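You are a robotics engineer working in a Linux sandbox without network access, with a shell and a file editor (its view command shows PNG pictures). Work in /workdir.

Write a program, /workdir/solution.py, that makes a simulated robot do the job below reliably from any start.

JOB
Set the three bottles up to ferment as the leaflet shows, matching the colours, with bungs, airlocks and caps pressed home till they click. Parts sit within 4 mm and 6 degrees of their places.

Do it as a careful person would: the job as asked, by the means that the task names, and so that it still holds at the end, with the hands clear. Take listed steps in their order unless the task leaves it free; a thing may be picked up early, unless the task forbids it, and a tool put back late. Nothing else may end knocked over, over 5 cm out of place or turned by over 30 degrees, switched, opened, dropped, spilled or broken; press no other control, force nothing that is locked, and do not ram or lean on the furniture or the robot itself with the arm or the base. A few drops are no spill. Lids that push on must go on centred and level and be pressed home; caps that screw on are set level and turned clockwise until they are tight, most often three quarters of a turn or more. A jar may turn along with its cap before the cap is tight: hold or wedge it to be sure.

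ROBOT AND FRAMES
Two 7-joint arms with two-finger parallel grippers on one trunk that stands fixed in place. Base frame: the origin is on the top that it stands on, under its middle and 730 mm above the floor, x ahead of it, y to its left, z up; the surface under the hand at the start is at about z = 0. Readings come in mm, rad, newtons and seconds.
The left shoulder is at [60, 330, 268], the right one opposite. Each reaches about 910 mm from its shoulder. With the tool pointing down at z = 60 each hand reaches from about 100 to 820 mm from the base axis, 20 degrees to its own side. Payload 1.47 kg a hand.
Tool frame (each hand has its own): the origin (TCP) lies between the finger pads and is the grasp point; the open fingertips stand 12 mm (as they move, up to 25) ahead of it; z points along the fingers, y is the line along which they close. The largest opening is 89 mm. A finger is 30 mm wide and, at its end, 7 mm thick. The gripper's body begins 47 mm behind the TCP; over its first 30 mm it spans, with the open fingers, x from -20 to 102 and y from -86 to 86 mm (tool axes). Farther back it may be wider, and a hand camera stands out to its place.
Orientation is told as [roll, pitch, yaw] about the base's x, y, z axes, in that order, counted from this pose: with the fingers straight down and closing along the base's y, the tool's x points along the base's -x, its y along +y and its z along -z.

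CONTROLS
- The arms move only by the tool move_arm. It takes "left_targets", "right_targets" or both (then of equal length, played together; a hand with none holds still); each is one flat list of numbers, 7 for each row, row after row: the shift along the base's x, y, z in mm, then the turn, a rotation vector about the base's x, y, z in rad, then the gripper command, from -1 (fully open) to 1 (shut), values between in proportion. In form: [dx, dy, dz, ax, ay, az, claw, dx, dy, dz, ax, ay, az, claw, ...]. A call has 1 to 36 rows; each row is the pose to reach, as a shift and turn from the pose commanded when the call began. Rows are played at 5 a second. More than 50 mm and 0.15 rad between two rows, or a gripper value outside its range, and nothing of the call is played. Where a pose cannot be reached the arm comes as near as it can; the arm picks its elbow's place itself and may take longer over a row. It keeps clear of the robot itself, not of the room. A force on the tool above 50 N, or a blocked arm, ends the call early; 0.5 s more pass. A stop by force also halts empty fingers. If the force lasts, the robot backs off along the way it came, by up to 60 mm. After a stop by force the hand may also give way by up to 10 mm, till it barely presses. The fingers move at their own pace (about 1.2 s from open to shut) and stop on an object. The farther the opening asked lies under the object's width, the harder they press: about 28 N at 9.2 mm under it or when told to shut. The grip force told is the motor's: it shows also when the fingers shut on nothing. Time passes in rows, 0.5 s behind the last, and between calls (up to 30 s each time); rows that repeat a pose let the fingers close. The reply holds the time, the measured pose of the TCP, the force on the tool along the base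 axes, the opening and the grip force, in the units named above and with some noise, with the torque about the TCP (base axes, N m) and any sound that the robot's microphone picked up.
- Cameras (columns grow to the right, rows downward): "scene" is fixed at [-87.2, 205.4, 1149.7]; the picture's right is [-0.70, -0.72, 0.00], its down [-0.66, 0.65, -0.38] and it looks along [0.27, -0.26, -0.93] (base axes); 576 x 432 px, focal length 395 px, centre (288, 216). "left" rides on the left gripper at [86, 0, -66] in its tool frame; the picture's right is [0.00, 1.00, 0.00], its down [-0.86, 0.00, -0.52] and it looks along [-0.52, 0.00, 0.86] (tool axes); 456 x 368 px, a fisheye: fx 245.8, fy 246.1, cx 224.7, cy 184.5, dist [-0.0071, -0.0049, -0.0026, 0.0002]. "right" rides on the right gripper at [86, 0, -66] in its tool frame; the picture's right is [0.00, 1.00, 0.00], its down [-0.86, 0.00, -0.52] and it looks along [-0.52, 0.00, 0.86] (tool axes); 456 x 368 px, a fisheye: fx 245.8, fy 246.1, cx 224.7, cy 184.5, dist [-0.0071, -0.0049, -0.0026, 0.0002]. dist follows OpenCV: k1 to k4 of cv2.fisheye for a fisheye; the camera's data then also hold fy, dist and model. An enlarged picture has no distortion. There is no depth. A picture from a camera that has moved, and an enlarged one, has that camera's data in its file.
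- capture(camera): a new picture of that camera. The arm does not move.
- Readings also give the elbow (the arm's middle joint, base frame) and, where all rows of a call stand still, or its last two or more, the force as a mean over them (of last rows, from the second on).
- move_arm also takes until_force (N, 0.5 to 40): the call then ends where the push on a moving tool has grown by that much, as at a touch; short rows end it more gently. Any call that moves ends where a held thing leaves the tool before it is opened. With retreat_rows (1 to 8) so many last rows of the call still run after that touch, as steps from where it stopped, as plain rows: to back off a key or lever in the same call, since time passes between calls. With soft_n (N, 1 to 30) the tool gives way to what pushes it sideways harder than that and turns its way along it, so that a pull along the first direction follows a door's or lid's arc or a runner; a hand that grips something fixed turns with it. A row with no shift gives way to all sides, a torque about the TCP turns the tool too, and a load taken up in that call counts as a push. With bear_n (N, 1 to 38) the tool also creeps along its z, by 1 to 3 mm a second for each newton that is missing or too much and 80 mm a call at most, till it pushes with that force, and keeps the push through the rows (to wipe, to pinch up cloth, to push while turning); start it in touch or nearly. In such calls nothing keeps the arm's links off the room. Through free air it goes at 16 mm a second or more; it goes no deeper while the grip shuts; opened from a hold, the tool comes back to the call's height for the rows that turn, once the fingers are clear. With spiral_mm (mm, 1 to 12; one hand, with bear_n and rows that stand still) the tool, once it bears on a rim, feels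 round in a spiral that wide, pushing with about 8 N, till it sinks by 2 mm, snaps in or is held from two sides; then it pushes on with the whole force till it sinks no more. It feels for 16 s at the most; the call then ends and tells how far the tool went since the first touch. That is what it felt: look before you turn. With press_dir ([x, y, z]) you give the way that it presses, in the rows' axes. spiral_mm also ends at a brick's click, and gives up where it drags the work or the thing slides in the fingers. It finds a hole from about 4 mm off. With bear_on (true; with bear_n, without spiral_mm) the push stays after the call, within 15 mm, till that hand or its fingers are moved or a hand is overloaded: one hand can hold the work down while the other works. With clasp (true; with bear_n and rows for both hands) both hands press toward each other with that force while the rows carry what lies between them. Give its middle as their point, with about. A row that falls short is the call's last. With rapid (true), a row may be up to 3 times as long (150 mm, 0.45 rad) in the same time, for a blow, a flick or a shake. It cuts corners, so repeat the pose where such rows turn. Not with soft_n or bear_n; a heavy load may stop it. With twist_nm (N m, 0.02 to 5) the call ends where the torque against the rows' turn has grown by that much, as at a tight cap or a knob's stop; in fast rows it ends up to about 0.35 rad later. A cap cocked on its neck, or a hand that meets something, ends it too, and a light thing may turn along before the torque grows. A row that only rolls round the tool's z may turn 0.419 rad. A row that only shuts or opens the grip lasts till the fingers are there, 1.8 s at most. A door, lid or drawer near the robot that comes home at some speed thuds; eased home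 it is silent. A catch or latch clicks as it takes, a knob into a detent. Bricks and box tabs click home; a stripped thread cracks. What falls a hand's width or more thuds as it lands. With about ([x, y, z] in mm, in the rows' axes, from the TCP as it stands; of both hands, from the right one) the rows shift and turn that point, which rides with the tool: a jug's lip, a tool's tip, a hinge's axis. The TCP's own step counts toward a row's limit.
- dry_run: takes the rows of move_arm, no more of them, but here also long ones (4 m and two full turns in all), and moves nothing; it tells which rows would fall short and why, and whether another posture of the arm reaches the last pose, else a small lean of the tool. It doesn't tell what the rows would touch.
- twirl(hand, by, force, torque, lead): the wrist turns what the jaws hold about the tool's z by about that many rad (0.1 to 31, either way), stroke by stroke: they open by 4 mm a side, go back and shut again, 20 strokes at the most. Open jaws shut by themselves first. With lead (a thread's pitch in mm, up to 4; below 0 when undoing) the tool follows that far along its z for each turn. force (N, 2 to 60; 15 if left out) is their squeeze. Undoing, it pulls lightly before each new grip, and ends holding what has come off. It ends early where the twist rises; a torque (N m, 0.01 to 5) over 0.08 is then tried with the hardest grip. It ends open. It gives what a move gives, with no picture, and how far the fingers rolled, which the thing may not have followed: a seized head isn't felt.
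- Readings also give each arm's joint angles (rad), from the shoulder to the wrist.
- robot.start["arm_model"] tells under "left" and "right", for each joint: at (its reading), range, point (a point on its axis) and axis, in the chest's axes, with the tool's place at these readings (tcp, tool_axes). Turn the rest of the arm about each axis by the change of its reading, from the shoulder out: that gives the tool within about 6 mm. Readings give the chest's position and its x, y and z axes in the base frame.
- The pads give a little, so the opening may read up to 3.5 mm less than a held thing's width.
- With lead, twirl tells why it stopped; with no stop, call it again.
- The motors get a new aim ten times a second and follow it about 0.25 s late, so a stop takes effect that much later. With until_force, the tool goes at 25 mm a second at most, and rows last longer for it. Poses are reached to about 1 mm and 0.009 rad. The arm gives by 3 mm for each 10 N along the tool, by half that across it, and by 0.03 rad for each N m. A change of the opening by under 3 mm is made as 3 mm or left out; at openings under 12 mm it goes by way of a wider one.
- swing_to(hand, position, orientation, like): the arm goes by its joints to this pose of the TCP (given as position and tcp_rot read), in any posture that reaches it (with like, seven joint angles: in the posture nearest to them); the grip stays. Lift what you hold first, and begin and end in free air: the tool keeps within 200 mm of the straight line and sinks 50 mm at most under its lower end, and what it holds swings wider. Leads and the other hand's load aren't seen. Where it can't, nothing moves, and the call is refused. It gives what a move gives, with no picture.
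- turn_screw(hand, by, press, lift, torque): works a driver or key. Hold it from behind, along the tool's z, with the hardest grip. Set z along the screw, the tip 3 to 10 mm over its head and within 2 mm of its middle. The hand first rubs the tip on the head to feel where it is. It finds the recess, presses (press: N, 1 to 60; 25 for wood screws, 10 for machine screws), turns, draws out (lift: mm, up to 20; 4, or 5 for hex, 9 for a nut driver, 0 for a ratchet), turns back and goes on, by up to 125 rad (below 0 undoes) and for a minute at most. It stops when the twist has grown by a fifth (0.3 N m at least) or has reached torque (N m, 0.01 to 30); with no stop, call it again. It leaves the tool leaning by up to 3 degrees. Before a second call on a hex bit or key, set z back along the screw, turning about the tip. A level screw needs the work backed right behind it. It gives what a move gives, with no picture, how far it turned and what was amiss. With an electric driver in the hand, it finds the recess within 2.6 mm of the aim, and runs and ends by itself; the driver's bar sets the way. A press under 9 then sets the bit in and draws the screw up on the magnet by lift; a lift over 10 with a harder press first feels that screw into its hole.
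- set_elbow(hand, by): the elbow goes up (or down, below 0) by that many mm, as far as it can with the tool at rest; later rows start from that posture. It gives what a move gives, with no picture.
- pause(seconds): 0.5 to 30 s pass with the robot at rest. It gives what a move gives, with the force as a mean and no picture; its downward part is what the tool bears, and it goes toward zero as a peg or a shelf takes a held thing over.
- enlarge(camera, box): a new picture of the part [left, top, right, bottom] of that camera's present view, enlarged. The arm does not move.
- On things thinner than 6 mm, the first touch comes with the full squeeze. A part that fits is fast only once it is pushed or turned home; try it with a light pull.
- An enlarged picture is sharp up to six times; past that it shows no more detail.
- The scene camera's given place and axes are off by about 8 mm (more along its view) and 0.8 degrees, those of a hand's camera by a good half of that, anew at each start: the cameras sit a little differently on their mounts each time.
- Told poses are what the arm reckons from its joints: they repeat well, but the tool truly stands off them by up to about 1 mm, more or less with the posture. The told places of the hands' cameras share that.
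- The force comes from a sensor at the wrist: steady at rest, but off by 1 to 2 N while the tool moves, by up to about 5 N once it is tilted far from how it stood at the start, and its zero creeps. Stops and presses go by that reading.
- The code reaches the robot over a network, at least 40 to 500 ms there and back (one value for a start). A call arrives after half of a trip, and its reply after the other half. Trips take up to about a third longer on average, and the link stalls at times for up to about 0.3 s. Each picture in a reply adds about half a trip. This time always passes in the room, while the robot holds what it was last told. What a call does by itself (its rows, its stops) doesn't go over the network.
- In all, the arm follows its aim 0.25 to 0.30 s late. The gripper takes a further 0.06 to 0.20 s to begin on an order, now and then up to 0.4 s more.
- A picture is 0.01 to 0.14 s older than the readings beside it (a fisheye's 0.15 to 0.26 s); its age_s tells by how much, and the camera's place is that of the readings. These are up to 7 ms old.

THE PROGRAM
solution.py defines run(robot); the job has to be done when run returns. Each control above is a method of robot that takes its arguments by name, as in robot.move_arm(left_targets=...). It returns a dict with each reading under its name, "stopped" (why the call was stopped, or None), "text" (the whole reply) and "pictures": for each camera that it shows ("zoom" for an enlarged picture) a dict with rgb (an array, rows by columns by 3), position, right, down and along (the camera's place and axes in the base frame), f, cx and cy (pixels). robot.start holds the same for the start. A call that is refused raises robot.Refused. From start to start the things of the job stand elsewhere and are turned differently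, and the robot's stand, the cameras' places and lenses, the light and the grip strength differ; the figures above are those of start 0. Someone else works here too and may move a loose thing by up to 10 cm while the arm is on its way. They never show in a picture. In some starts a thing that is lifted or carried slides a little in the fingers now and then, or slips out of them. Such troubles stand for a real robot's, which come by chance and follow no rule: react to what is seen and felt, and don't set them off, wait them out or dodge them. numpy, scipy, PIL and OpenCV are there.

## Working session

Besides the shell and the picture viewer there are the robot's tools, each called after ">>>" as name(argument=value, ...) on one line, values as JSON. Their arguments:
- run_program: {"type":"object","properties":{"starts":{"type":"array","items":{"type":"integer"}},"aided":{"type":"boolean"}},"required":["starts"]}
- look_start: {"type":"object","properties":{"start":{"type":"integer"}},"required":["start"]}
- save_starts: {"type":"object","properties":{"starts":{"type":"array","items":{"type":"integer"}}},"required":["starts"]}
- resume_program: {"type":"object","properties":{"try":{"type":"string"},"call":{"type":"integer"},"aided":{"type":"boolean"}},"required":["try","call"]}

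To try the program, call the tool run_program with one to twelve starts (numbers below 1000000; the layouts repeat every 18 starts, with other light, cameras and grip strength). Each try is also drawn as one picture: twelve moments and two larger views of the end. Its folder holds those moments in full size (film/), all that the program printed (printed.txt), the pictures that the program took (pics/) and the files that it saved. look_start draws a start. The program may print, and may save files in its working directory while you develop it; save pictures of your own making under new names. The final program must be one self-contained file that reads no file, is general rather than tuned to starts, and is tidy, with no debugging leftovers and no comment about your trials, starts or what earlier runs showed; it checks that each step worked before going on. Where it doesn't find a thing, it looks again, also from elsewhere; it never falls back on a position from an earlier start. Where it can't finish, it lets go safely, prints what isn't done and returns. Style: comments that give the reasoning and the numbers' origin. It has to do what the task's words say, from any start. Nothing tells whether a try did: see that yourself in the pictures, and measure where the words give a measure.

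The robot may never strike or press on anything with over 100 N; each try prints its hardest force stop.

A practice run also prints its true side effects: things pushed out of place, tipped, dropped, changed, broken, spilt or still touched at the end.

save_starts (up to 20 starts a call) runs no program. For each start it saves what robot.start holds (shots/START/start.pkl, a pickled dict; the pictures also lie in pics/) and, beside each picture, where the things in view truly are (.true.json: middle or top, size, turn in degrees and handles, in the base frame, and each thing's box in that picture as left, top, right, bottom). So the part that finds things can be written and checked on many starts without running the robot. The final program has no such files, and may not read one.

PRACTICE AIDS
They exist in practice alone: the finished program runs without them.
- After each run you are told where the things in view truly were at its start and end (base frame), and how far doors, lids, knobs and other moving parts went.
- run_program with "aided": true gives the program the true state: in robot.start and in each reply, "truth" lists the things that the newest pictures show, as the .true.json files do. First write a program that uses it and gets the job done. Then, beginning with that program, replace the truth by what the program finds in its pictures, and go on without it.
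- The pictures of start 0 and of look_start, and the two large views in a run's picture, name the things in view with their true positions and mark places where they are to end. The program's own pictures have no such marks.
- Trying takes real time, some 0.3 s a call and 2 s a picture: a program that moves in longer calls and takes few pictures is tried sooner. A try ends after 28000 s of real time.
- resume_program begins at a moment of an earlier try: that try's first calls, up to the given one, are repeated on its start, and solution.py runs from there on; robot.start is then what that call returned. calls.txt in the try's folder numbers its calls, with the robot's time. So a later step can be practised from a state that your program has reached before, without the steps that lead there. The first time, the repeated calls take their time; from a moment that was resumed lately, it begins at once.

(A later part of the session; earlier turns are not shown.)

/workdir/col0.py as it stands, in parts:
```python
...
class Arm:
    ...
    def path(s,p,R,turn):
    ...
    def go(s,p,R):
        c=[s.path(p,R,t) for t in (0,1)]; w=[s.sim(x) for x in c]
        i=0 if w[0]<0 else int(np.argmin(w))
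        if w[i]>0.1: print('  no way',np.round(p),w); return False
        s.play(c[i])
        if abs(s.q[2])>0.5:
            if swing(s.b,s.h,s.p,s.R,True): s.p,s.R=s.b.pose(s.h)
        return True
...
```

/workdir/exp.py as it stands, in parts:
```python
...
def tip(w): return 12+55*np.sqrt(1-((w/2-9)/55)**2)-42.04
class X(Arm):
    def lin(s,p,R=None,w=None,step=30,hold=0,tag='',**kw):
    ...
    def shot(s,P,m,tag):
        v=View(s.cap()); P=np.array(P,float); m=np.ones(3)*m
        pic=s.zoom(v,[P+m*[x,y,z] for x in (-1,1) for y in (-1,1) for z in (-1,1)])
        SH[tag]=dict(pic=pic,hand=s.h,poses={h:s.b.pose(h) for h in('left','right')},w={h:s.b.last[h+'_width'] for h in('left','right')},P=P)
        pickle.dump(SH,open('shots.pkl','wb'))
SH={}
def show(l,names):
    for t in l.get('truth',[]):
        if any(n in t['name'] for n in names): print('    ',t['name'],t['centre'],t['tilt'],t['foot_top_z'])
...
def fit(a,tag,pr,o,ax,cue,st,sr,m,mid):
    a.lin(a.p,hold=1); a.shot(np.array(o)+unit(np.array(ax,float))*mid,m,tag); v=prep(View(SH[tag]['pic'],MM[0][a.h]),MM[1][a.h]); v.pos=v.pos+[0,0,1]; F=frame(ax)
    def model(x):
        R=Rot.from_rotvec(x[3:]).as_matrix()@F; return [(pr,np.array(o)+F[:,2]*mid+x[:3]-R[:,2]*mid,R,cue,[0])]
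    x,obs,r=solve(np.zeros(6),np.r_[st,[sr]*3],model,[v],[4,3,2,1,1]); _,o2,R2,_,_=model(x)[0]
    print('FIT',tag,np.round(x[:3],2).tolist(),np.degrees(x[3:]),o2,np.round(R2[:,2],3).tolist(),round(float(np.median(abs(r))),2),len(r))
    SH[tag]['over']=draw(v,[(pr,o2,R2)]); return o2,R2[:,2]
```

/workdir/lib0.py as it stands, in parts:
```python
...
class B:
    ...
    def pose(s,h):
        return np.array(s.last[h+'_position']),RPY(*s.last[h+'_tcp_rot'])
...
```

```bash
cd /workdir && cat lib0.py kin0.py cam0.py fit0.py
```

```text
import numpy as np, time
from scipy.spatial.transform import Rotation as Rot
R0=np.diag([-1.,1,-1])
def RPY(r,p,y): return Rot.from_euler('xyz',[r,p,y]).as_matrix()@R0
class B:
    def __init__(s,robot):
        s.r=robot; s.last=robot.start; s.claw={'left':-1,'right':-1}
    def pose(s,h):
        return np.array(s.last[h+'_position']),RPY(*s.last[h+'_tcp_rot'])
    def rows(s,h,p,R=None,step=40,astep=0.14,claw=None,hold=1):
        p0,Ra=s.pose(h)
        if R is None: R=Ra
        d=np.array(p,float)-p0; w=Rot.from_matrix(R@Ra.T).as_rotvec()
        n=max(1,int(np.ceil(max(np.linalg.norm(d)/step,np.linalg.norm(w)/astep))))
        if claw is not None: s.claw[h]=claw
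        rows=[]
        for i in list(range(1,n+1))+[n]*hold:
            rows+=list(d*i/n)+list(w*i/n)+[s.claw[h]]
        return [float(x) for x in rows]
    def go(s,h,p,R=None,step=40,astep=0.14,claw=None,hold=1,**kw):
        t=time.time()
        s.last=s.r.move_arm(**{h+'_targets':s.rows(h,p,R,step,astep,claw,hold)},**kw)
        l=s.last
        print('go',h,np.round(p,1),'->',l[h+'_position'],l[h+'_tcp_rot'],'w',l[h+'_width'],'F',l[h+'_wrist_force'],'q',l[h+'_joint angles'],l['stopped'],list(l['pictures']),'t',l['t'],'real %.1f'%(time.time()-t))
        return l
    def zoom(s,h,P,half):
        c=s.r.capture(camera=h)['pictures'][h]
        v=np.array(P,float)-c['position']; x,y,z=v@c['right'],v@c['down'],v@c['along']
        r=np.hypot(x,y); th=np.arctan2(r,z)
        u=c['cx']+c['f']*th*x/r; w=c['cy']+c['f']*th*y/r
        hp=half/np.linalg.norm(v)*c['f']
        box=[int(max(0,u-hp*456/368)),int(max(0,w-hp)),int(min(456,u+hp*456/368)),int(min(368,w+hp))]
        t=time.time()
        z=s.r.enlarge(camera=h,box=box)
        print('zoom',box,z['text'],{k:(v.shape if k=='rgb' else v) for k,v in z['pictures']['zoom'].items()},'real %.1f'%(time.time()-t))
        return z
from kin0 import *
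def rpy(R): return [float(x) for x in Rot.from_matrix(R@R0.T).as_euler('xyz')]
def tool(z,x):
    z=np.array(z,float); z/=np.linalg.norm(z); x=np.array(x,float); x=x-z*(x@z); x/=np.linalg.norm(x)
    return np.c_[x,np.cross(z,x),z]
def swing(b,h,p,R,quiet=False):
    q=Kin(b.r.start,h).natural(p,R)
    try:
        b.last=l=b.r.swing_to(hand=h,position=[float(x) for x in p],orientation=rpy(R),like=[float(x) for x in q])
        if not quiet: print('swing',h,np.round(p),'like',q.round(2),'->',l[h+'_position'],l[h+'_joint angles'],l['t'], l['stopped'])
        return True
    except b.r.Refused as e: print('refused',h,p,q.round(2),e); return False
import numpy as np
from scipy.spatial.transform import Rotation as Rot
def rotm(axis, ang):
    K=np.array([[0,-axis[2],axis[1]],[axis[2],0,-axis[0]],[-axis[1],axis[0],0]])
    return np.eye(3)+np.sin(ang)[...,None,None]*K+(1-np.cos(ang))[...,None,None]*(K@K)
class Kin:
    def __init__(s,start,h):
        m=start['arm_model'][h]; c=np.array(start['chest position'])
        s.at=np.array(m['at']); s.lim=np.array(m['range']); s.pt=np.array(m['point'])+c
        s.ax=np.array(m['axis']); s.ax/=np.linalg.norm(s.ax,axis=1)[:,None]
        s.tcp=np.array(m['tcp'])+c; s.R=np.array(m['tool_axes']).T
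    def fk(s,q):
        q=np.atleast_2d(q); n=len(q); R=np.tile(np.eye(3),(n,1,1)); t=np.zeros((n,3)); P=[];A=[];Rs=[];ts=[]
        for i in range(7):
            P.append(R@s.pt[i]+t); A.append(R@s.ax[i])
            Ri=rotm(s.ax[i],q[:,i]-s.at[i])
            R=R@Ri; t=P[-1]-R@s.pt[i]
        return R@s.tcp+t,R@s.R,np.stack(P,1),np.stack(A,1)
    def step(s,q,p,R,rest=None,k=0.0):
        pc,Rc,P,A=s.fk(q)
        e=np.hstack([(p-pc)/1000*3,Rot.from_matrix(R@Rc.transpose(0,2,1)).as_rotvec()])
        J=np.concatenate([np.cross(A,pc[:,None]-P)/1000*3,A],2).transpose(0,2,1)
        Ji=J.transpose(0,2,1)@np.linalg.inv(J@J.transpose(0,2,1)+1e-4*np.eye(6))
        dq=(Ji@e[...,None])[...,0]
        if rest is not None:
            z=k*rest(q); dq+=z-(Ji@(J@z[...,None]))[...,0]
        dq*=np.minimum(1,0.3/np.maximum(np.abs(dq).max(1),1e-9))[:,None]
        return q+dq,np.linalg.norm(e,axis=1)
    def natural(s,p,R):
        p=np.array(p,float); az=np.arctan2(*(p-s.pt[0])[[1,0]])
        best=None
        q=np.array([[az*s.ax[0,2],0,0,2.0,0,1.1,j7] for j7 in (-2,0,2)])
        for i in range(60):
            q,e=s.step(q,p,R,lambda q:-q*np.array([0,0,1,0,0,0,0]),0.3 if i<50 else 0)
        q[:,6]=(q[:,6]+np.pi)%(2*np.pi)-np.pi
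        return q[np.argmin(e)]
    def follow(s,q,p,R,n=30):
        q=np.atleast_2d(q); p0,Ra,_,_=s.fk(q); w=Rot.from_matrix(R@Ra[0].T).as_rotvec()
        for i in range(1,n+1):
            for _ in range(2): q,e=s.step(q,p0+(np.array(p)-p0)*i/n,Rot.from_rotvec(w*i/n).as_matrix()@Ra[0])
        return q[0]
import numpy as np, cv2, json, pickle
from scipy.spatial.transform import Rotation as Rot
class View:
    def __init__(s,pic,mount=None):
        s.rgb=pic['rgb']; s.told=np.array(pic['position'],float)
        A=np.array([pic['right'],pic['down'],pic['along']],float).T
        u,_,vt=np.linalg.svd(A); s.A0=u@vt
        s.f=np.array([pic['f'],pic.get('fy',pic['f'])]); s.c=np.array([pic['cx'],pic['cy']]); s.k=pic.get('dist') if pic.get('model')=='fisheye' else None
        s.set(np.zeros(6) if mount is None else mount)
    def set(s,m):
        s.pos=s.told+s.A0@m[:3]; s.A=s.A0@Rot.from_rotvec(m[3:]).as_matrix()
    def project(s,P):
        c=(np.asarray(P,float)-s.pos)@s.A
        if s.k is None: return s.c+s.f*c[...,:2]/np.maximum(c[...,2:],1e-3)-0.5
        r=np.maximum(np.hypot(c[...,0],c[...,1]),1e-9); t=np.arctan2(r,c[...,2]); t2=t*t; k=s.k
        d=t*(1+t2*(k[0]+t2*(k[1]+t2*(k[2]+t2*k[3]))))
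        return s.c+s.f*c[...,:2]*(d/r)[...,None]-0.5
    def ray(s,uv):
        m=(np.asarray(uv,float)+0.5-s.c)/s.f
        if s.k is None: c=np.concatenate([m,np.ones(m.shape[:-1]+(1,))],-1)
        else:
            d=np.maximum(np.hypot(m[...,0],m[...,1]),1e-9); t=d.copy(); k=s.k
            for _ in range(5):
                t2=t*t; t=d/(1+t2*(k[0]+t2*(k[1]+t2*(k[2]+t2*k[3]))))
            c=np.concatenate([m*(np.sin(t)/d)[...,None],np.cos(t)[...,None]],-1)
        return (c/np.linalg.norm(c,axis=-1,keepdims=True))@s.A.T
    def hit(s,uv,z):
        r=s.ray(uv); return s.pos+r*((z-s.pos[2])/r[...,2:])
    def ortho(s,z,box=(-50,850,-800,800),res=2,img=None):
        xs=np.arange(box[1],box[0],-res); ys=np.arange(box[3],box[2],-res)
        X,Y=np.meshgrid(xs,ys,indexing='ij'); uv=s.project(np.dstack([X,Y,np.full(X.shape,z)])).astype(np.float32)
        return cv2.remap(s.rgb if img is None else img,uv[...,0],uv[...,1],cv2.INTER_LINEAR)
def load(path):
    d=json.load(open(path.replace('.png','.json'))); d['rgb']=cv2.imread(path)[...,::-1].copy(); return d
def truth(s):
    th={}
    for c in ('scene','left','right'):
        for t in json.load(open(f'/workdir/shots/{s%18}/pics/000_{c}.true.json'))['things']: th[(t['name'],tuple(t['centre']))]=t
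    return list(th.values())
from cam0 import *
def unit(v): return v/np.maximum(np.linalg.norm(v,axis=-1,keepdims=True),1e-9)
class Solid:
    def __init__(s,profile):
        s.pr=np.array(profile,float); s.lo=s.pr[:,1].min()-2
        s.map=np.zeros((int((np.ptp(s.pr[:,1])+4)*4)+1,int((s.pr[:,0].max()+2)*4)+1),np.uint8)
        cv2.fillPoly(s.map,[np.round((s.pr-[0,s.lo])*4*16).astype(np.int32)],1,shift=4); s.map=cv2.erode(s.map,np.ones((3,3),np.uint8))
        s.size=np.hypot(2*s.pr[:,0].max(),np.ptp(s.pr[:,1]))
    def inside(s,P):
        i=np.clip(np.round((P[...,2]-s.lo)*4).astype(int),0,s.map.shape[0]-1); j=np.minimum(np.round(np.hypot(P[...,0],P[...,1])*4).astype(int),s.map.shape[1]-1)
        return s.map[i,j]>0
    def contour(s,eye,gap=1.5):
        pr=s.pr; d=np.roll(pr,-1,0)-pr; n=unit(np.c_[d[:,1],-d[:,0]]); er=np.hypot(*eye[:2]); ea=np.arctan2(eye[1],eye[0]); out=[]
        face=lambda i,a: n[i,0]*(er*np.cos(a-ea)-pr[i,0])+n[i,1]*(eye[2]-pr[i,1])
        for i in range(len(pr)):
            if pr[i,0]>0:
                a=np.linspace(0,2*np.pi,int(2*np.pi*pr[i,0]/gap)+4,endpoint=False); f0,f1=face(i-1,a),face(i,a); k=f0*f1<0
                w=np.abs(f1[k])/(np.abs(f0[k])+np.abs(f1[k])); nn=n[i-1]*w[:,None]+n[i]*(1-w[:,None])
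                out.append(np.c_[np.full(k.sum(),i),0*w,a[k],nn])
            if abs(n[i,0])>1e-6 and pr[i,0]+pr[(i+1)%len(pr),0]>0:
                c=(pr[i,0]-n[i,1]*(eye[2]-pr[i,1])/n[i,0])/max(er,1e-6)
                if abs(c)<1:
                    L=np.linalg.norm(d[i]); m=int(L/gap*np.sqrt(1-c*c)*er/np.linalg.norm(eye-[0,0,pr[i,1]]))+1; f=(np.arange(m)+.5)/m
                    for sg in (-1,1): out.append(np.c_[np.full(m,i),f,np.full(m,ea+sg*np.arccos(c)),np.tile(n[i],(m,1))])
        c=np.vstack(out); P=s.points(c,pr); ray=unit(eye-P); t=np.arange(-s.size,s.size,1.5)
        keep=~s.inside(P[:,None]+ray[:,None]*t[:,None]).any(1)
        c=c[keep]; N=unit(np.c_[c[:,3]*np.cos(c[:,2]),c[:,3]*np.sin(c[:,2]),c[:,4]])
        return P[keep],N,c
    @staticmethod
    def points(c,pr):
        i=c[:,0].astype(int); rz=pr[i]+(np.roll(pr,-1,0)-pr)[i]*c[:,1:2]
        return np.c_[rz[:,0]*np.cos(c[:,2]),rz[:,0]*np.sin(c[:,2]),rz[:,1]]
HUE={'purple':(288,22,.25),'yellow':(46,9,.5),'green':(116,24,.25),'red':(6,8,.3),'blue':(209,14,.25)}
def member(v,c):
    h,w,s0=HUE[c]; hsv=v.hsv
    dh=np.abs((hsv[...,0]-h+180)%360-180)
    return np.clip((w*1.4-dh)/(w*.6),0,1)*np.clip((hsv[...,1]-s0*.6)/(s0*.6),0,1)
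def prep(v,g):
    v.img=cv2.GaussianBlur((v.rgb/g).astype(np.float32),(0,0),0.8); v.hsv=cv2.cvtColor(v.img,cv2.COLOR_RGB2HSV); v.m={}; return v
def samp(img,uv): return cv2.remap(img,uv[...,0].astype(np.float32),uv[...,1].astype(np.float32),cv2.INTER_LINEAR,borderMode=cv2.BORDER_REPLICATE)
def edges(v,P,N,cue,reach):
    uv=v.project(P); ray=unit(P-v.pos); T=unit(np.cross(N,ray))
    t=unit(v.project(P+T*.1)-uv); n=np.c_[t[:,1],-t[:,0]]; sc=((v.project(P+N*.1)-uv)*n).sum(1)*10; n*=np.sign(sc)[:,None]; sc=np.abs(sc)
    k=int(np.ceil(reach*np.median(sc)))+4; o=np.arange(-k,k+1)
    g=uv[:,None]+n[:,None]*o[:,None]; h,w=v.rgb.shape[:2]
    ok=(uv>3).all(1)&(uv<[w-4,h-4]).all(1)
    pr=sum(samp(v.img,g+t[:,None]*a) for a in (-1.5,0,1.5))/3
    grad=np.linalg.norm(pr[:,4:-2]-pr[:,2:-4],axis=2)
    if cue=='glass': S=grad
    elif cue=='white': b=pr.min(2); S=np.maximum(b[:,2:-4]-b[:,4:-2],0)
    else:
        if cue not in v.m: v.m[cue]=member(v,cue).astype(np.float32)
        m=samp(v.m[cue],g); S=grad*np.maximum(m[:,:-6]-m[:,6:],0)
    o=o[3:-3]; W=S*np.exp(-.5*(o/k/.7)**2); i=np.clip(W.argmax(1),1,len(o)-2); r=np.arange(len(P))
    a,b,c=S[r,i-1],S[r,i],S[r,i+1]; off=o[i]+np.clip(.5*(a-c)/np.minimum(a-2*b+c,-1e-9),-.5,.5)
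    return uv+n*off[:,None],n,np.clip(b/(.03 if cue=='glass' else .08),0,1)*ok,sc,ok
def table_grey(v):
    X,Y=np.meshgrid(np.arange(150,620,10),np.arange(-450,600,10)); P=np.c_[X.ravel(),Y.ravel(),0*X.ravel()]
    uv=np.round(v.project(P)).astype(int); h,w=v.rgb.shape[:2]
    ok=(uv[:,0]>20)&(uv[:,0]<w-20)&(uv[:,1]>0)&(uv[:,1]<(h if v.k is None else 220))&((P-v.pos)@v.A[:,2]>0)
    return np.median(v.rgb[uv[ok,1],uv[ok,0]],0)
def solve(x0,sig,model,views,reaches,verbose=False):
    """model(x) -> list of (profile, origin, R, cue, view indices); mounts set by model through side effect"""
    x=np.array(x0,float); sig=np.array(sig,float)
    for reach in reaches:
        obs=[]
        for j,(pr,o,R,cue,vi) in enumerate(model(x)):
            S=Solid(pr)
            for i in vi:
                v=views[i]; P,N,c=S.contour((v.pos-o)@R)
                if len(P)==0: continue
                uv,n,w,sc,ok=edges(v,P@R.T+o,N@R.T,cue,reach); k=w>.3
                if k.sum(): obs.append((j,i,c[k],uv[k],n[k],w[k],sc[k]))
        def res(x):
            M=model(x)
            return np.concatenate([((views[i].project(Solid.points(c,np.array(M[j][0],float))@M[j][2].T+M[j][1])-uv)*n).sum(1)/sc for j,i,c,uv,n,w,sc in obs])
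        w0=np.concatenate([o[5] for o in obs])
        r=res(x); J=np.stack([(res(x+np.eye(len(x))[k]*sig[k]*1e-3)-r)/1e-3 for k in range(len(x))],1); dx=np.zeros(len(x))
        for _ in range(6):
            e=r+J@dx; w=w0/(1+(e/max(.25,reach/4))**2)**2/1.0
            dx=np.linalg.solve(J.T@(J*w[:,None])+np.eye(len(x)),-J.T@(w*r)-(x-x0)/sig)
        x=x+dx*sig
    r=res(x); model(x)
    return x,obs,r
def draw(v,solids):
    im=cv2.resize(v.rgb[...,::-1],None,fx=2,fy=2,interpolation=cv2.INTER_CUBIC)
    for pr,o,R in solids:
        P,N,c=Solid(pr).contour((v.pos-o)@R)
        for u in v.project(P@R.T+o): cv2.circle(im,(int(round(u[0]*2+.5)),int(round(u[1]*2+.5))),1,(255,255,0),-1)
    return im
```

```bash
cd /workdir && cat col0.py exp.py solution.py shw.py mont.py
```

```text
from lib0 import *
from cam0 import *
def Rz(a): return Rot.from_rotvec([0,0,a]).as_matrix()
class Arm:
    def __init__(s,b,h):
        s.b=b; s.h=h; s.r=b.r; s.k=Kin(b.r.start,h); s.p,s.R=b.pose(h); s.claw=-1; s.sh=s.k.pt[0]
    @property
    def q(s): return np.array(s.b.last[s.h+'_joint angles'])
    def path(s,p,R,turn):
        a=s.p-s.sh; c=np.array(p)-s.sh
        ca=np.array([np.hypot(*a[:2]),np.arctan2(a[1],a[0]),a[2]]); cb=np.array([np.hypot(*c[:2]),np.arctan2(c[1],c[0]),c[2]])
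        x,y,z,w=Rot.from_matrix(R@s.R.T).as_quat(); tw=(2*np.arctan2(z,w)+np.pi)%(2*np.pi)-np.pi
        sw=Rot.from_matrix(Rz(-tw)@R@s.R.T).as_rotvec()
        if turn: tw-=2*np.pi*np.sign(tw)
        L=np.linalg.norm([cb[0]-ca[0],cb[2]-ca[2],(cb[1]-ca[1])*max(ca[0],cb[0])])
        n=max(1,int(np.ceil(max(L/45,np.hypot(tw,np.linalg.norm(sw))/0.14)))); out=[]
        for t in np.arange(1,n+1)/n:
            c=ca+(cb-ca)*t; out.append((s.sh+[c[0]*np.cos(c[1]),c[0]*np.sin(c[1]),c[2]],Rz(tw*t)@Rot.from_rotvec(sw*t).as_matrix()@s.R))
        return out
    def sim(s,path):
        q=s.q[None]; worst=-9
        for p,R in path:
            for _ in range(3): q,e=s.k.step(q,p,R)
            worst=max(worst,(q[0]-s.k.lim[:,1]).max(),(s.k.lim[:,0]-q[0]).max(),e[0]-0.05)
        return worst
    def play(s,path):
        while path:
            part,path=path[:20],path[20:]; rows=[]
            for p,R in part: rows+=list(p-s.p)+list(Rot.from_matrix(R@s.R.T).as_rotvec())+[s.claw]
            s.b.last=l=s.r.move_arm(**{s.h+'_targets':[float(x) for x in rows]}); s.p,s.R=part[-1]
            pm,Rm=s.b.pose(s.h)
            if l['stopped'] or np.linalg.norm(pm-s.p)>3: print('  short',s.h,s.p.round(),pm,l['stopped']); s.p,s.R=pm,Rm; return
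    def go(s,p,R):
        c=[s.path(p,R,t) for t in (0,1)]; w=[s.sim(x) for x in c]
        i=0 if w[0]<0 else int(np.argmin(w))
        if w[i]>0.1: print('  no way',np.round(p),w); return False
        s.play(c[i])
        if abs(s.q[2])>0.5:
            if swing(s.b,s.h,s.p,s.R,True): s.p,s.R=s.b.pose(s.h)
        return True
    def polar(s,az,r,z,tilt=0,rel=np.pi):
        az=np.radians(az); return s.sh*[1,1,0]+[r*np.cos(az),r*np.sin(az),z],Rz(az)@Rot.from_rotvec([0,-np.radians(tilt),0]).as_matrix()@Rz(rel)@R0
    def cap(s): return s.r.capture(camera=s.h)['pictures'][s.h]
    def zoom(s,v,pts):
        uv=v.project(pts); lo=np.clip(uv.min(0),0,[455,367]); hi=np.clip(uv.max(0),1,[456,368])
        return s.r.enlarge(camera=s.h,box=[int(lo[0]),int(lo[1]),int(hi[0])+(hi[0]<456),int(hi[1])+(hi[1]<368)])['pictures']['zoom']
def grey(v):
    X,Y=np.meshgrid(np.arange(150,620,10),np.arange(-450,600,10)); P=np.c_[X.ravel(),Y.ravel(),0*X.ravel()]
    uv=np.round(v.project(P)).astype(int); h,w=v.rgb.shape[:2]
    ok=(uv[:,0]>20)&(uv[:,0]<w-20)&(uv[:,1]>0)&(uv[:,1]<(h if v.k is None else 220))&((P-v.pos)@v.A[:,2]>0)
    return np.median(v.rgb[uv[ok,1],uv[ok,0]],0)
def find_tray(views):
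    box=(200,520,-260,460); out=[]
    for lo,hi,sm in ((265,310,.35),(38,58,.55),(100,140,.3)):
        acc=0
        for v in views:
            hsv=cv2.cvtColor((v.rgb/grey(v)*0.43).astype(np.float32),cv2.COLOR_RGB2HSV)
            m=((hsv[...,0]>lo)&(hsv[...,0]<hi)&(hsv[...,1]>sm)).astype(np.float32)
            acc=acc+v.ortho(40,box,2,m)
        K=np.zeros((49,49),np.float32); cv2.circle(K,(24,24),18,1,3); K/=K.sum()
        out.append(cv2.filter2D(acc,-1,K))
    S=np.roll(out[0],52,1)+out[1]+np.roll(out[2],-52,1); i,j=np.unravel_index(S.argmax(),S.shape)
    return np.array([box[1]-2*i,box[3]-2*j,0.])
from col0 import *
from fit0 import *
np.set_printoptions(suppress=True,precision=1,linewidth=200)
def tip(w): return 12+55*np.sqrt(1-((w/2-9)/55)**2)-42.04
class X(Arm):
    def lin(s,p,R=None,w=None,step=30,hold=0,tag='',**kw):
        R=s.R if R is None else R; p=np.array(p,float)
        if w is not None: s.claw=float(np.clip(1-w/44.5,-1,1))
        d=p-s.p; v=Rot.from_matrix(R@s.R.T).as_rotvec(); n=max(1,int(np.ceil(max(np.linalg.norm(d)/step,np.linalg.norm(v)/.14)))); rows=[]
        for i in list(range(1,n+1))+[n]*hold: rows+=list(d*i/n)+list(v*i/n)+[s.claw]
        s.b.last=l=s.r.move_arm(**{s.h+'_targets':[float(x) for x in rows]},**kw); s.p,s.R=p,R; h=s.h
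        if l['stopped'] or kw.get('bear_n'): s.p=np.array(l[h+'_position'])
        extra={k:v for k,v in l.items() if not k.startswith(('left_','right_','chest')) and k not in('text','pictures','t','truth') and 'joints allow' not in k and v is not None}
        print(tag,'t',l['t'],'cmd',p,'at',l[h+'_position'],'w',l[h+'_width'],'g',l[h+'_grasp_force'],'F',l[h+'_wrist_force'],'M',l[h+'_ft_torque'],extra)
        return l
    def shot(s,P,m,tag):
        v=View(s.cap()); P=np.array(P,float); m=np.ones(3)*m
        pic=s.zoom(v,[P+m*[x,y,z] for x in (-1,1) for y in (-1,1) for z in (-1,1)])
        SH[tag]=dict(pic=pic,hand=s.h,poses={h:s.b.pose(h) for h in('left','right')},w={h:s.b.last[h+'_width'] for h in('left','right')},P=P)
        pickle.dump(SH,open('shots.pkl','wb'))
SH={}
def show(l,names):
    for t in l.get('truth',[]):
        if any(n in t['name'] for n in names): print('    ',t['name'],t['centre'],t['tilt'],t['foot_top_z'])
MM=pickle.load(open('/workdir/mounts.pkl','rb'))['runs/009_start0']
AL=[(0,0),(2.6,0),(4.3,3),(4.3,25),(12,25),(16,28.4),(16,77),(0,77)]
def BUNG(r): return [(0,0),(r-4.5,0),(r-3.2,5),(r-3.2,14),(r,14),(r,30),(0,30)]
def frame(a):
    a=unit(np.array(a,float)); x=unit(np.cross(a,[.3,.5,.1])); return np.c_[x,np.cross(a,x),a]
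def fit(a,tag,pr,o,ax,cue,st,sr,m,mid):
    a.lin(a.p,hold=1); a.shot(np.array(o)+unit(np.array(ax,float))*mid,m,tag); v=prep(View(SH[tag]['pic'],MM[0][a.h]),MM[1][a.h]); v.pos=v.pos+[0,0,1]; F=frame(ax)
    def model(x):
        R=Rot.from_rotvec(x[3:]).as_matrix()@F; return [(pr,np.array(o)+F[:,2]*mid+x[:3]-R[:,2]*mid,R,cue,[0])]
    x,obs,r=solve(np.zeros(6),np.r_[st,[sr]*3],model,[v],[4,3,2,1,1]); _,o2,R2,_,_=model(x)[0]
    print('FIT',tag,np.round(x[:3],2).tolist(),np.degrees(x[3:]),o2,np.round(R2[:,2],3).tolist(),round(float(np.median(abs(r))),2),len(r))
    SH[tag]['over']=draw(v,[(pr,o2,R2)]); return o2,R2[:,2]
import sys; sys.path.insert(0,'/workdir')
from exp import *
def run(robot):
    b=B(robot); L,R=X(b,'left'),X(b,'right'); ring=np.array([340.8,54.8,0]); Z=np.array([0,0,1.])
    hh=unit(np.array([-.65,-.76,0])); L.go(ring+[0,0,270]-hh*160,tool(hh*.857-Z*.515,-hh*.515-Z*.857))
    a=np.array([np.cos(np.radians(74.35)),np.sin(np.radians(74.35)),0]); c=np.array([244.4,-476.8,16]); th=np.pi/4
    Rg=tool(-Z*np.cos(th)-a*np.sin(th),Z*np.sin(th)-a*np.cos(th)); pg=c+a*(61.6-38.5)+Z*14.6
    R.go([*pg[:2]+a[:2]*40,260],Rg); R.lin(pg+Z*70,w=52)
    o,ax=fit(R,'al_pre',AL,c-a*38.5,a,'white',[2,2,.5],.05,42,38)
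    pg=o+ax*61.6; pg[2]=30.8
    R.lin(pg,step=10,until_force=6); R.lin(R.p,w=0,tag='grip'); p1,R1=b.pose('right'); ot,at=(o-p1)@R1,ax@R1
    R.lin(pg+Z*240,tag='lift'); h=np.array([-.3,.95,0]); h=unit(h)
    Rp=tool(-Z*np.sin(th)+h*np.cos(th),-Z*np.cos(th)-h*np.sin(th))
    R.go([330,-330,330],RPY(0,0,-1.8)); R.go([330,-200,330],RPY(0,0,1.9));R.go(ring+[0,0,184+20]-Rp@ot,Rp); p1,R1=b.pose('right')
    o,ax=fit(R,'al_hand',AL,p1+R1@ot,R1@at,'white',[2,2,2],.05,42,38); ot,at=(o-p1)@R1,ax@R1
    bo,_=fit(R,'bung',BUNG(19),ring+Z*154,Z,'purple',[2,2,.5],.001,25,22)
    Rp=Rot.align_vectors([Z],[Rp@at])[0].as_matrix()@Rp; top=bo+Z*30
    R.lin(top+Z*5-Rp@ot,Rp,hold=2); L.shot(top+Z*30,50,'al_side')
    R.lin(top-Z*28-Rp@ot,step=2,until_force=5,tag='ins'); print('tip',b.pose('right')[0]+b.pose('right')[1]@ot); L.shot(top+Z*20,40,'al_touch')
    for i in range(3): R.lin(R.p-Z*2,hold=2,tag='push')
    R.lin(R.p+Z*5,hold=1); R.lin(R.p,w=55); R.lin(R.p-Rp[:,2]*70); L.shot(top+Z*20,40,'al_free'); show(robot.capture(camera='left'),['airlock'])
    Rd=RPY(0,0,2.0); R.go(top+Z*110,Rd); R.lin(R.p,w=14)
    R.lin(top+Z*70,step=3,until_force=4,tag='touch')
    for f in (15,25,32,38):
        l=R.lin(R.p,hold=5,bear_n=f,tag='bear%d'%f)
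        if 'heard' in l: break
    R.lin(R.p+Z*70,hold=1); R.p,R.R=b.pose('right'); L.shot(top+Z*20,40,'al_home'); R.lin(R.p,w=60); R.shot(top+Z*45,25,'al_top'); show(robot.capture(camera='left'),['airlock'])
    pickle.dump(SH,open('shots.pkl','wb'))
import sys,glob,pickle,cv2
from mont import mont
d=sorted(glob.glob('runs/*'))[-1]; S=pickle.load(open(d+'/shots.pkl','rb')); ims=[]
for k,s in S.items():
    if len(sys.argv)>1 and k not in sys.argv[1:]: continue
    im=cv2.resize(s['over'],(456,456),interpolation=cv2.INTER_AREA) if 'over' in s else s['pic']['rgb'][...,::-1].copy(); cv2.putText(im,k,(3,16),0,.6,(0,255,255),1); ims.append(im)
mont(ims,'v/a.png',4,456)
import sys, cv2, numpy as np, glob, os
def mont(files,out,cols=3,size=456):
    ims=[]
    for f in files:
        im=cv2.imread(f) if isinstance(f,str) else f
        s=size/max(im.shape[:2]); im=cv2.resize(im,None,fx=s,fy=s,interpolation=cv2.INTER_AREA if s<1 else cv2.INTER_CUBIC)
        c=np.zeros((size,size,3),np.uint8); c[:im.shape[0],:im.shape[1]]=im[:size,:size]
        if isinstance(f,str): cv2.putText(c,os.path.basename(f)[:-4],(3,14),0,0.5,(0,255,255),1)
        ims.append(c)
    while len(ims)%cols: ims.append(np.zeros_like(ims[0]))
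    cv2.imwrite(out,np.vstack([np.hstack(ims[i:i+cols]) for i in range(0,len(ims),cols)]))
if __name__=='__main__':
    mont(sys.argv[4:],sys.argv[1],int(sys.argv[2]),int(sys.argv[3]))
```

```bash
cd /workdir && python3 shw.py && grep -a FIT runs/012_start0/printed.txt; cat runs/012_start0/calls.txt | tail -5; cat runs/012_start0/printed.txt | cut -c1-250 | tail -30
```

```text
FIT al_pre [-0.87, -0.6, 0.15] [-0.7  0.2  0. ] [ 233.2 -514.5   16.6] [0.269, 0.963, -0.012] 0.09 166
FIT al_hand [-0.31, 0.32, 2.29] [-0.1 -0.4  0. ] [341.1  54.6 205.9] [-0.016, 0.02, 1.0] 0.84 90
FIT bung [-0.65, 0.33, -0.06] [ 0. -0.  0.] [340.2  55.1 153.9] [-0.0, -0.0, 1.0] 0.04 83
93 134.6 s enlarge
94 136.1 s move_arm
95 136.1 s capture
96 136.3 s enlarge
97 136.4 s capture
 t 107.3 cmd [344.9  40.9 265.9] at [344.4, 40.8, 265.8] w 32.1 g 28.2 F [0.2, 0.1, 0.2] M [-0.08, -0.03, 0.06] {}
FIT bung [-0.65, 0.33, -0.06] [ 0. -0.  0.] [340.2  55.1 153.9] [-0.0, -0.0, 1.0] 0.04 83
 t 108.8 cmd [345.   40.1 248.3] at [344.7, 40.1, 247.3] w 32.1 g 28.2 F [0.2, 0.1, 0.2] M [-0.08, -0.03, 0.07] {}
ins t 112.9 cmd [345.   40.1 215.3] at [345.6, 40.2, 223.4] w 32.1 g 27.8 F [0.6, -0.5, 1.5] M [-0.05, -0.06, 0.05] {'stopped': "stopped in row 16 (right hand): the force on the tool changed by as much as was asked; the commanded pose now lies on the
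tip [341.1  55.1 164. ]
push t 114.4 cmd [345.6  40.2 221.4] at [345.7, 40.4, 223.4] w 32.1 g 27.5 F [0.5, -1.6, 4.2] M [-0.12, -0.02, 0.08] {}
push t 115.7 cmd [345.6  40.2 219.4] at [345.7, 40.2, 223.3] w 32.1 g 27.6 F [0.5, -1.3, 7.1] M [-0.08, -0.03, 0.06] {}
push t 116.9 cmd [345.6  40.2 217.4] at [345.9, 40.2, 223.2] w 32.1 g 27.5 F [-0.4, -2.0, 10.6] M [-0.09, 0.03, 0.08] {}
 t 118.0 cmd [345.6  40.2 222.4] at [345.4, 40.2, 223.4] w 32.1 g 28.1 F [1.6, 0.1, 3.0] M [-0.06, -0.12, 0.03] {}
 t 119.2 cmd [345.6  40.2 222.4] at [344.5, 41.0, 222.3] w 54.9 g 0.0 F [0.3, 0.2, 0.4] M [-0.09, -0.02, 0.07] {}
 t 120.5 cmd [361.1  -7.7 271. ] at [359.4, -7.8, 270.5] w 54.9 g 0.1 F [-0.2, 0.3, 0.0] M [-0.06, -0.04, 0.03] {}
     airlock float [276.0, -287.0, 24.0] 0 [0.0, 47.0]
     airlock float [132.0, 186.0, 24.0] 0 [0.0, 47.0]
     airlock float [429.0, -25.0, 24.0] 0 [0.0, 47.0]
     airlock [341.0, 55.0, 202.0] 0 [163.0, 240.0]
     airlock [302.0, -110.0, 34.0] 90 [18.0, 50.0]
     airlock [381.0, -204.0, 34.0] 90 [18.0, 50.0]
 t 124.2 cmd [340.2  55.1 293.9] at [339.5, 55.4, 294.0] w 13.5 g 0.0 F [0.2, 0.1, 0.3] M [-0.05, 0.02, 0.0] {}
touch t 127.3 cmd [340.2  55.1 253.9] at [339.8, 55.5, 265.5] w 13.5 g 0.4 F [0.2, 0.0, 1.2] M [-0.02, 0.03, -0.02] {'stopped': "stopped in row 13 (right hand): the force on the tool changed by as much as was asked; the commanded pose now lies on the
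bear15 t 129.2 cmd [339.8  55.5 265.5] at [340.6, 56.5, 265.2] w 13.5 g 0.2 F [-1.5, -2.7, 16.0] M [-0.19, 0.13, -0.01] {}
bear25 t 131.0 cmd [340.6  56.5 265.2] at [340.9, 57.7, 265.1] w 14.1 g 1.0 F [-2.3, -4.0, 26.2] M [-0.34, 0.17, -0.01] {}
bear32 t 132.9 cmd [340.9  57.7 265.1] at [341.6, 58.1, 264.4] w 14.7 g 2.4 F [-3.4, -4.0, 31.9] M [-0.4, 0.21, -0.01] {'heard': 'snap'}
 t 134.3 cmd [341.6  58.1 334.4] at [339.0, 55.1, 313.3] w 13.5 g 0.0 F [0.0, -0.2, 0.2] M [0.01, 0.0, 0.0] {}
 t 136.1 cmd [339.   55.1 313.3] at [339.1, 55.1, 313.2] w 60.0 g 0.0 F [-0.1, 0.0, 0.3] M [-0.02, -0.01, -0.01] {}
     airlock float [276.0, -287.0, 24.0] 0 [0.0, 47.0]
     airlock float [132.0, 186.0, 24.0] 0 [0.0, 47.0]
     airlock float [429.0, -25.0, 24.0] 0 [0.0, 47.0]
     airlock [341.0, 55.0, 201.0] 0 [162.0, 239.0]
     airlock [302.0, -110.0, 34.0] 90 [18.0, 50.0]
     airlock [381.0, -204.0, 34.0] 90 [18.0, 50.0]
```

View /workdir/v/a.png

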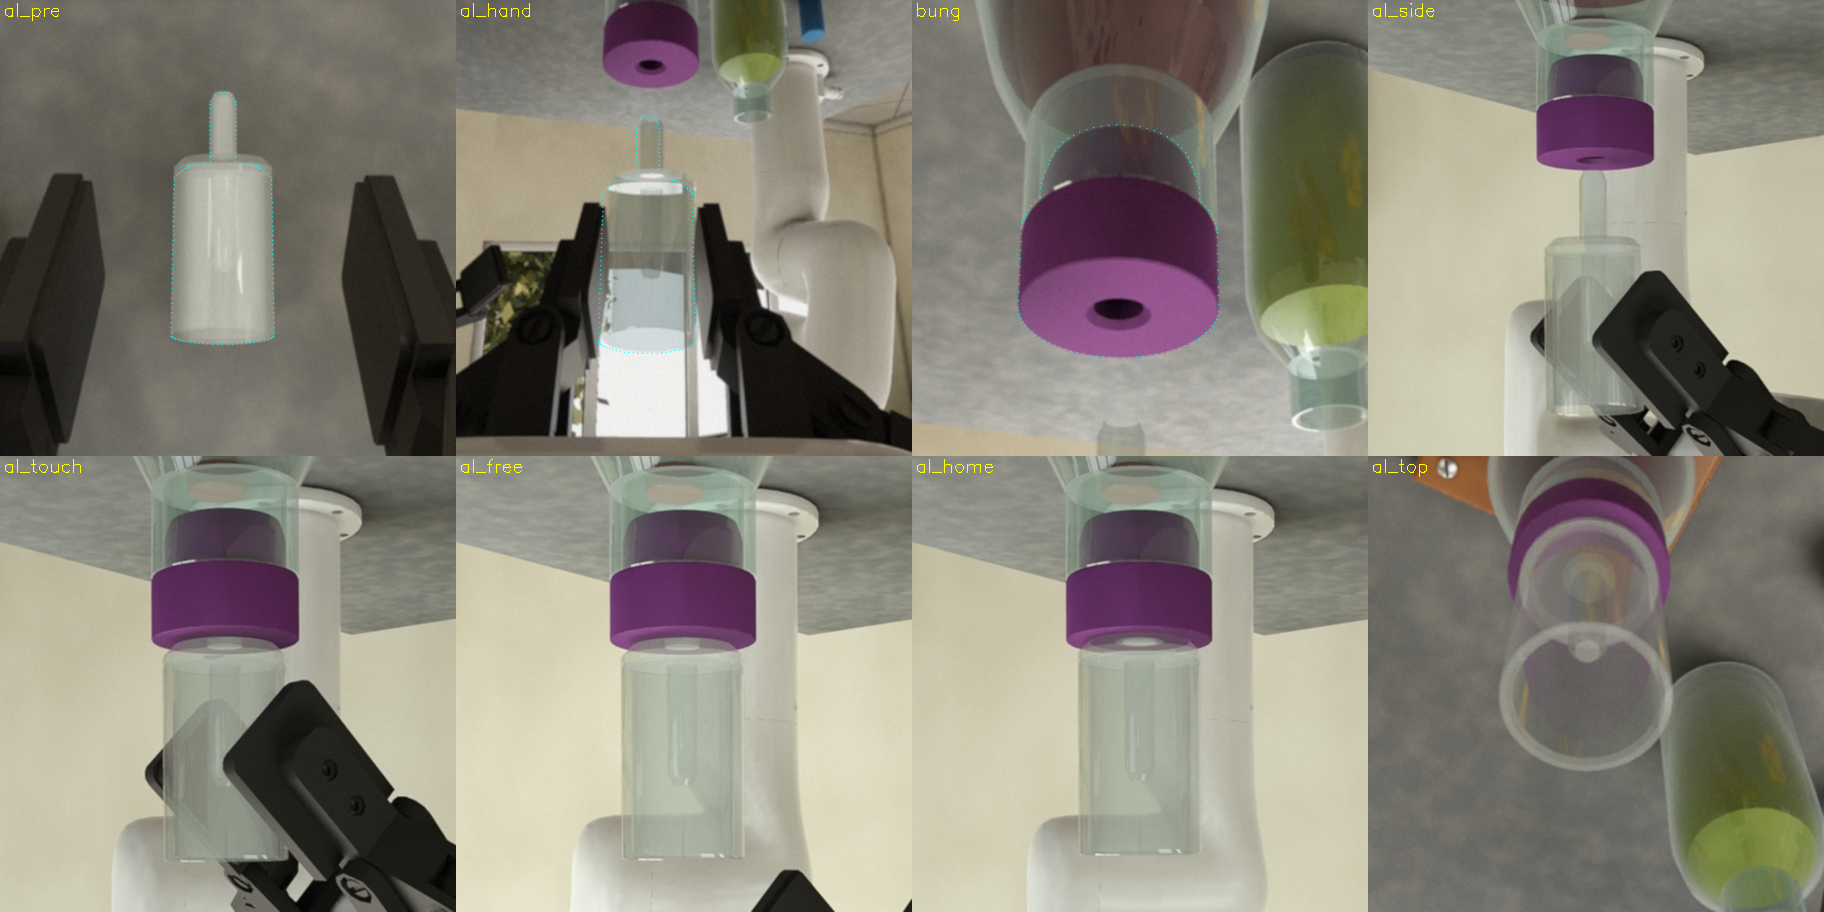

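View /workdir/start0/pics/000_scene.png

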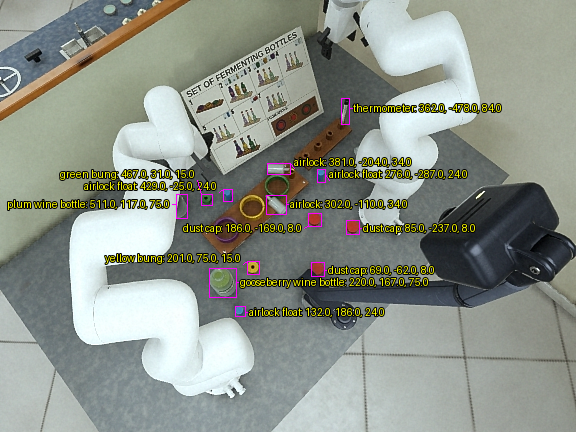

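```bash
cd /workdir && cat > solution.py <<'EOF'
import sys; sys.path.insert(0,'/workdir')
from exp import *
def CYL(r,h): return [(0,0),(r,0),(r,h),(0,h)]
def run(robot):
    b=B(robot); L,R=X(b,'left'),X(b,'right'); ring=np.array([340.2,55.1,0]); Z=np.array([0,0,1.])
    R.claw=1-60/44.5
    Rd=RPY(0,0,2.0)
    R.go([300,-250,320],Rd); R.go([276,-287,130],Rd); R.lin(R.p,w=50)
    o,_=fit(R,'fl_pre',CYL(11,47),[276,-287,0],Z,'blue',[2,2,.5],.001,30,24)
    R.lin(o+Z*(47-10+tip(22)),step=10,until_force=6); R.lin(R.p,w=0,tag='grip'); p1,R1=b.pose('right'); ot=(o-p1)@R1
    R.lin(R.p+Z*260); R.go(ring+Z*(239+15)-Rd@ot,Rd); p1,R1=b.pose('right')
    o,ax=fit(R,'fl_hand',CYL(11,47),p1+R1@ot,Z,'blue',[2,2,2],.05,35,14)
    L.shot(ring+Z*240,45,'fl_side')
    R.lin(ring+Z*(239+2+tip(22)),step=4,until_force=4,tag='ins'); L.shot(ring+Z*220,45,'fl_in')
    R.lin(R.p,w=32); R.lin(R.p+Z*50); L.shot(ring+Z*220,45,'fl_free'); R.lin(R.p,w=60); R.shot(ring+Z*230,25,'fl_top'); show(robot.capture(camera='left'),['float'])
    R.go([186,-169,320],Rd); R.go([186,-169,110],Rd); R.lin(R.p,w=66)
    o,_=fit(R,'cap_pre',CYL(19.3,15),[186,-169,0],Z,'red',[2,2,.5],.001,30,8)
    R.lin(o+Z*(3+tip(38.6)),step=10,until_force=6); R.lin(R.p,w=36,tag='grip36');R.lin(R.p,w=0,tag='grip'); p1,R1=b.pose('right'); ot=(o-p1)@R1
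    R.lin(R.p+Z*290); R.go(ring+Z*(239+15)-Rd@ot,Rd); p1,R1=b.pose('right')
    o,ax=fit(R,'cap_hand',CYL(19.3,15),p1+R1@ot,Z,'red',[2,2,2],.05,35,0)
    L.shot(ring+Z*245,35,'cap_side')
    R.lin(ring+Z*(239-16)-Rd@ot,step=2,until_force=4,tag='ins'); L.shot(ring+Z*235,35,'cap_in'); show(robot.capture(camera='left'),['cap'])
    for i in range(3): R.lin(R.p-Z*2,hold=2,tag='push')
    R.lin(R.p+Z*5,hold=1); R.lin(R.p,w=55); R.lin(R.p+Z*40); L.shot(ring+Z*235,35,'cap_free'); show(robot.capture(camera='left'),['cap'])
    R.lin(R.p,w=14); R.lin(ring+Z*255,step=3,until_force=4,tag='touch')
    for f in (15,25,32,38):
        l=R.lin(R.p,hold=5,bear_n=f,tag='bear%d'%f)
        if 'heard' in l: break
    R.lin(R.p+Z*70,hold=1); R.p,R.R=b.pose('right'); L.shot(ring+Z*235,35,'cap_home'); show(robot.capture(camera='left'),['cap','float','airlock'])
    R.lin(R.p,w=60)
    R.go([362,-400,320],RPY(0,0,np.pi)); R.go([330,-478,260],RPY(0,0,np.pi)); R.lin(R.p,hold=1); R.shot([362,-478,90],80,'th_pre'); R.shot([362,-478,30],30,'th_foot')
    R.go([330,-215,200],RPY(0,0,np.pi)); R.lin(R.p,hold=1); R.shot([345,-215,25],40,'socket')
    pickle.dump(SH,open('shots.pkl','wb'))
EOF
```

```text
(no output)
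```

>>> resume_program(try="012_start0", call=97, aided=true)

```text
start 0: the program ran to its end; ended at 220 s after 76 calls; force stops 0; side effects: none; picture: runs/013_start0/film.png
truly, at the start (base frame, mm): plum wine bottle middle [511.0, 117.0, 75.0], turned 16.0 degrees; airlock float middle [276.0, -287.0, 24.0], turned 114.0 degrees; cider bottle middle [562.0, 345.0, 75.0], turned 63.0 degrees; airlock float middle [132.0, 186.0, 24.0], turned -118.0 degrees; gooseberry wine bottle middle [220.0, 167.0, 75.0], turned -90.0 degrees; airlock float middle [429.0, -25.0, 24.0], turned 80.0 degrees; thermometer middle [362.0, -478.0, 84.0], turned -88.0 degrees; purple bung middle [294.0, 287.0, 15.0], turned -39.0 degrees; airlock middle [245.0, -476.0, 16.0], turned -13.0 degrees; dust cap middle [186.0, -169.0, 8.0], turned 47.0 degrees; yellow bung middle [201.0, 75.0, 15.0], turned 17.0 degrees; airlock middle [302.0, -110.0, 34.0], turned 88.0 degrees; dust cap middle [69.0, -62.0, 8.0], turned 95.0 degrees; green bung middle [467.0, 31.0, 15.0], turned -120.0 degrees; airlock middle [381.0, -204.0, 34.0], turned -78.0 degrees; dust cap middle [85.0, -237.0, 8.0], turned -38.0 degrees
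truly, at the end (base frame, mm): plum wine bottle middle [341.0, 55.0, 93.0], turned 15.0 degrees; airlock float middle [340.0, 57.0, 213.0], turned 116.0 degrees; cider bottle middle [562.0, 345.0, 75.0], turned 63.0 degrees; airlock float middle [132.0, 186.0, 24.0], turned -118.0 degrees; gooseberry wine bottle middle [220.0, 167.0, 75.0], turned -90.0 degrees; airlock float middle [429.0, -25.0, 24.0], turned 80.0 degrees; thermometer middle [362.0, -478.0, 84.0], turned -88.0 degrees; purple bung middle [341.0, 55.0, 169.0], turned -13.0 degrees; airlock middle [341.0, 55.0, 201.0], turned -55.0 degrees; dust cap middle [341.0, 55.0, 238.0], turned 61.0 degrees; yellow bung middle [201.0, 75.0, 15.0], turned 17.0 degrees; airlock middle [302.0, -110.0, 34.0], turned 88.0 degrees; dust cap middle [69.0, -62.0, 8.0], turned 95.0 degrees; green bung middle [467.0, 31.0, 15.0], turned -120.0 degrees; airlock middle [381.0, -204.0, 34.0], turned -78.0 degrees; dust cap middle [85.0, -237.0, 8.0], turned -38.0 degrees
8.0] 0 [0.0, 15.0]
push t 190.9 cmd [340.   55.  263.9] at [339.9, 54.9, 265.8] w 38.7 g 26.9 F [0.6, 0.6, 3.5] M [-0.04, -0.04, 0.0] {}
push t 192.1 cmd [340.   55.  261.9] at [340.4, 55.3, 265.7] w 38.7 g 27.1 F [-0.8, -0.9, 6.9] M [-0.09, -0.09, -0.03] {}
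push t 193.4 cmd [340.   55.  259.9] at [340.6, 55.3, 263.3] w 38.7 g 27.0 F [0.9, -0.1, 5.9] M [-0.05, -0.08, 0.0] {}
 t 194.4 cmd [340.   55.  264.9] at [339.4, 55.1, 265.2] w 38.7 g 27.4 F [0.6, 0.1, 0.3] M [0.0, 0.02, 0.0] {}
 t 195.8 cmd [340.   55.  264.9] at [339.4, 55.1, 265.2] w 54.9 g 0.0 F [0.3, -0.2, 0.1] M [0.03, 0.04, 0.0] {}
 t 196.8 cmd [340.   55.  304.9] at [339.1, 54.9, 304.7] w 54.9 g 0.1 F [0.1, 0.0, 0.1] M [-0.01, 0.02, -0.02] {}
     dust cap [341.0, 55.0, 239.0] 0 [232.0, 247.0]
     dust cap [69.0, -62.0, 8.0] 0 [0.0, 15.0]
     dust cap [85.0, -237.0, 8.0] 0 [0.0, 15.0]
 t 198.9 cmd [340.   55.  304.9] at [339.1, 55.0, 305.0] w 14.4 g 0.1 F [0.3, 0.0, 0.2] M [-0.02, 0.05, -0.01] {}
touch t 202.2 cmd [340.2  55.1 255. ] at [339.9, 55.2, 271.5] w 14.4 g 0.2 F [0.1, 0.0, 1.6] M [-0.03, 0.01, -0.02] {'stopped': "stopped in row 14 (right hand): the force on the tool changed by as much as was asked; the commanded pose now lies on the row's line, as far along as the tool got", 'stopped in row 14 (right hand)': "the force on the tool changed by as much as was asked; the commanded pose now lies on the row's line, as far along as the tool got"}
bear15 t 204.0 cmd [339.9  55.2 271.5] at [340.8, 56.3, 270.4] w 14.4 g 0.6 F [-1.6, -2.3, 14.8] M [-0.23, 0.11, -0.01] {'heard': 'snap'}
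 t 205.5 cmd [340.8  56.3 340.4] at [339.4, 54.9, 331.3] w 14.4 g 0.2 F [0.2, 0.0, 0.3] M [-0.01, 0.03, -0.02] {}
     airlock float [340.0, 57.0, 213.0] 0 [189.0, 236.0]
     airlock float [132.0, 186.0, 24.0] 0 [0.0, 47.0]
     airlock float [429.0, -25.0, 24.0] 0 [0.0, 47.0]
     airlock [341.0, 55.0, 201.0] 0 [162.0, 239.0]
     dust cap [341.0, 55.0, 238.0] 0 [230.0, 245.0]
     airlock [302.0, -110.0, 34.0] 90 [18.0, 50.0]
     dust cap [69.0, -62.0, 8.0] 0 [0.0, 15.0]
     airlock [381.0, -204.0, 34.0] 90 [18.0, 50.0]
     dust cap [85.0, -237.0, 8.0] 0 [0.0, 15.0]
 t 207.3 cmd [339.4  54.9 331.3] at [339.4, 54.8, 331.0] w 59.7 g 0.0 F [0.3, 0.1, 0.1] M [-0.03, 0.04, -0.02] {}
 t 215.4 cmd [ 330. -478.  260.] at [330.4, -477.5, 260.2] w 59.7 g 0.0 F [0.0, 0.1, 0.2] M [-0.02, -0.01, 0.0] {}
 t 219.2 cmd [ 330. -215.  200.] at [330.1, -214.9, 199.6] w 59.7 g 0.0 F [0.1, 0.0, 0.4] M [-0.01, 0.01, -0.02] {}
```

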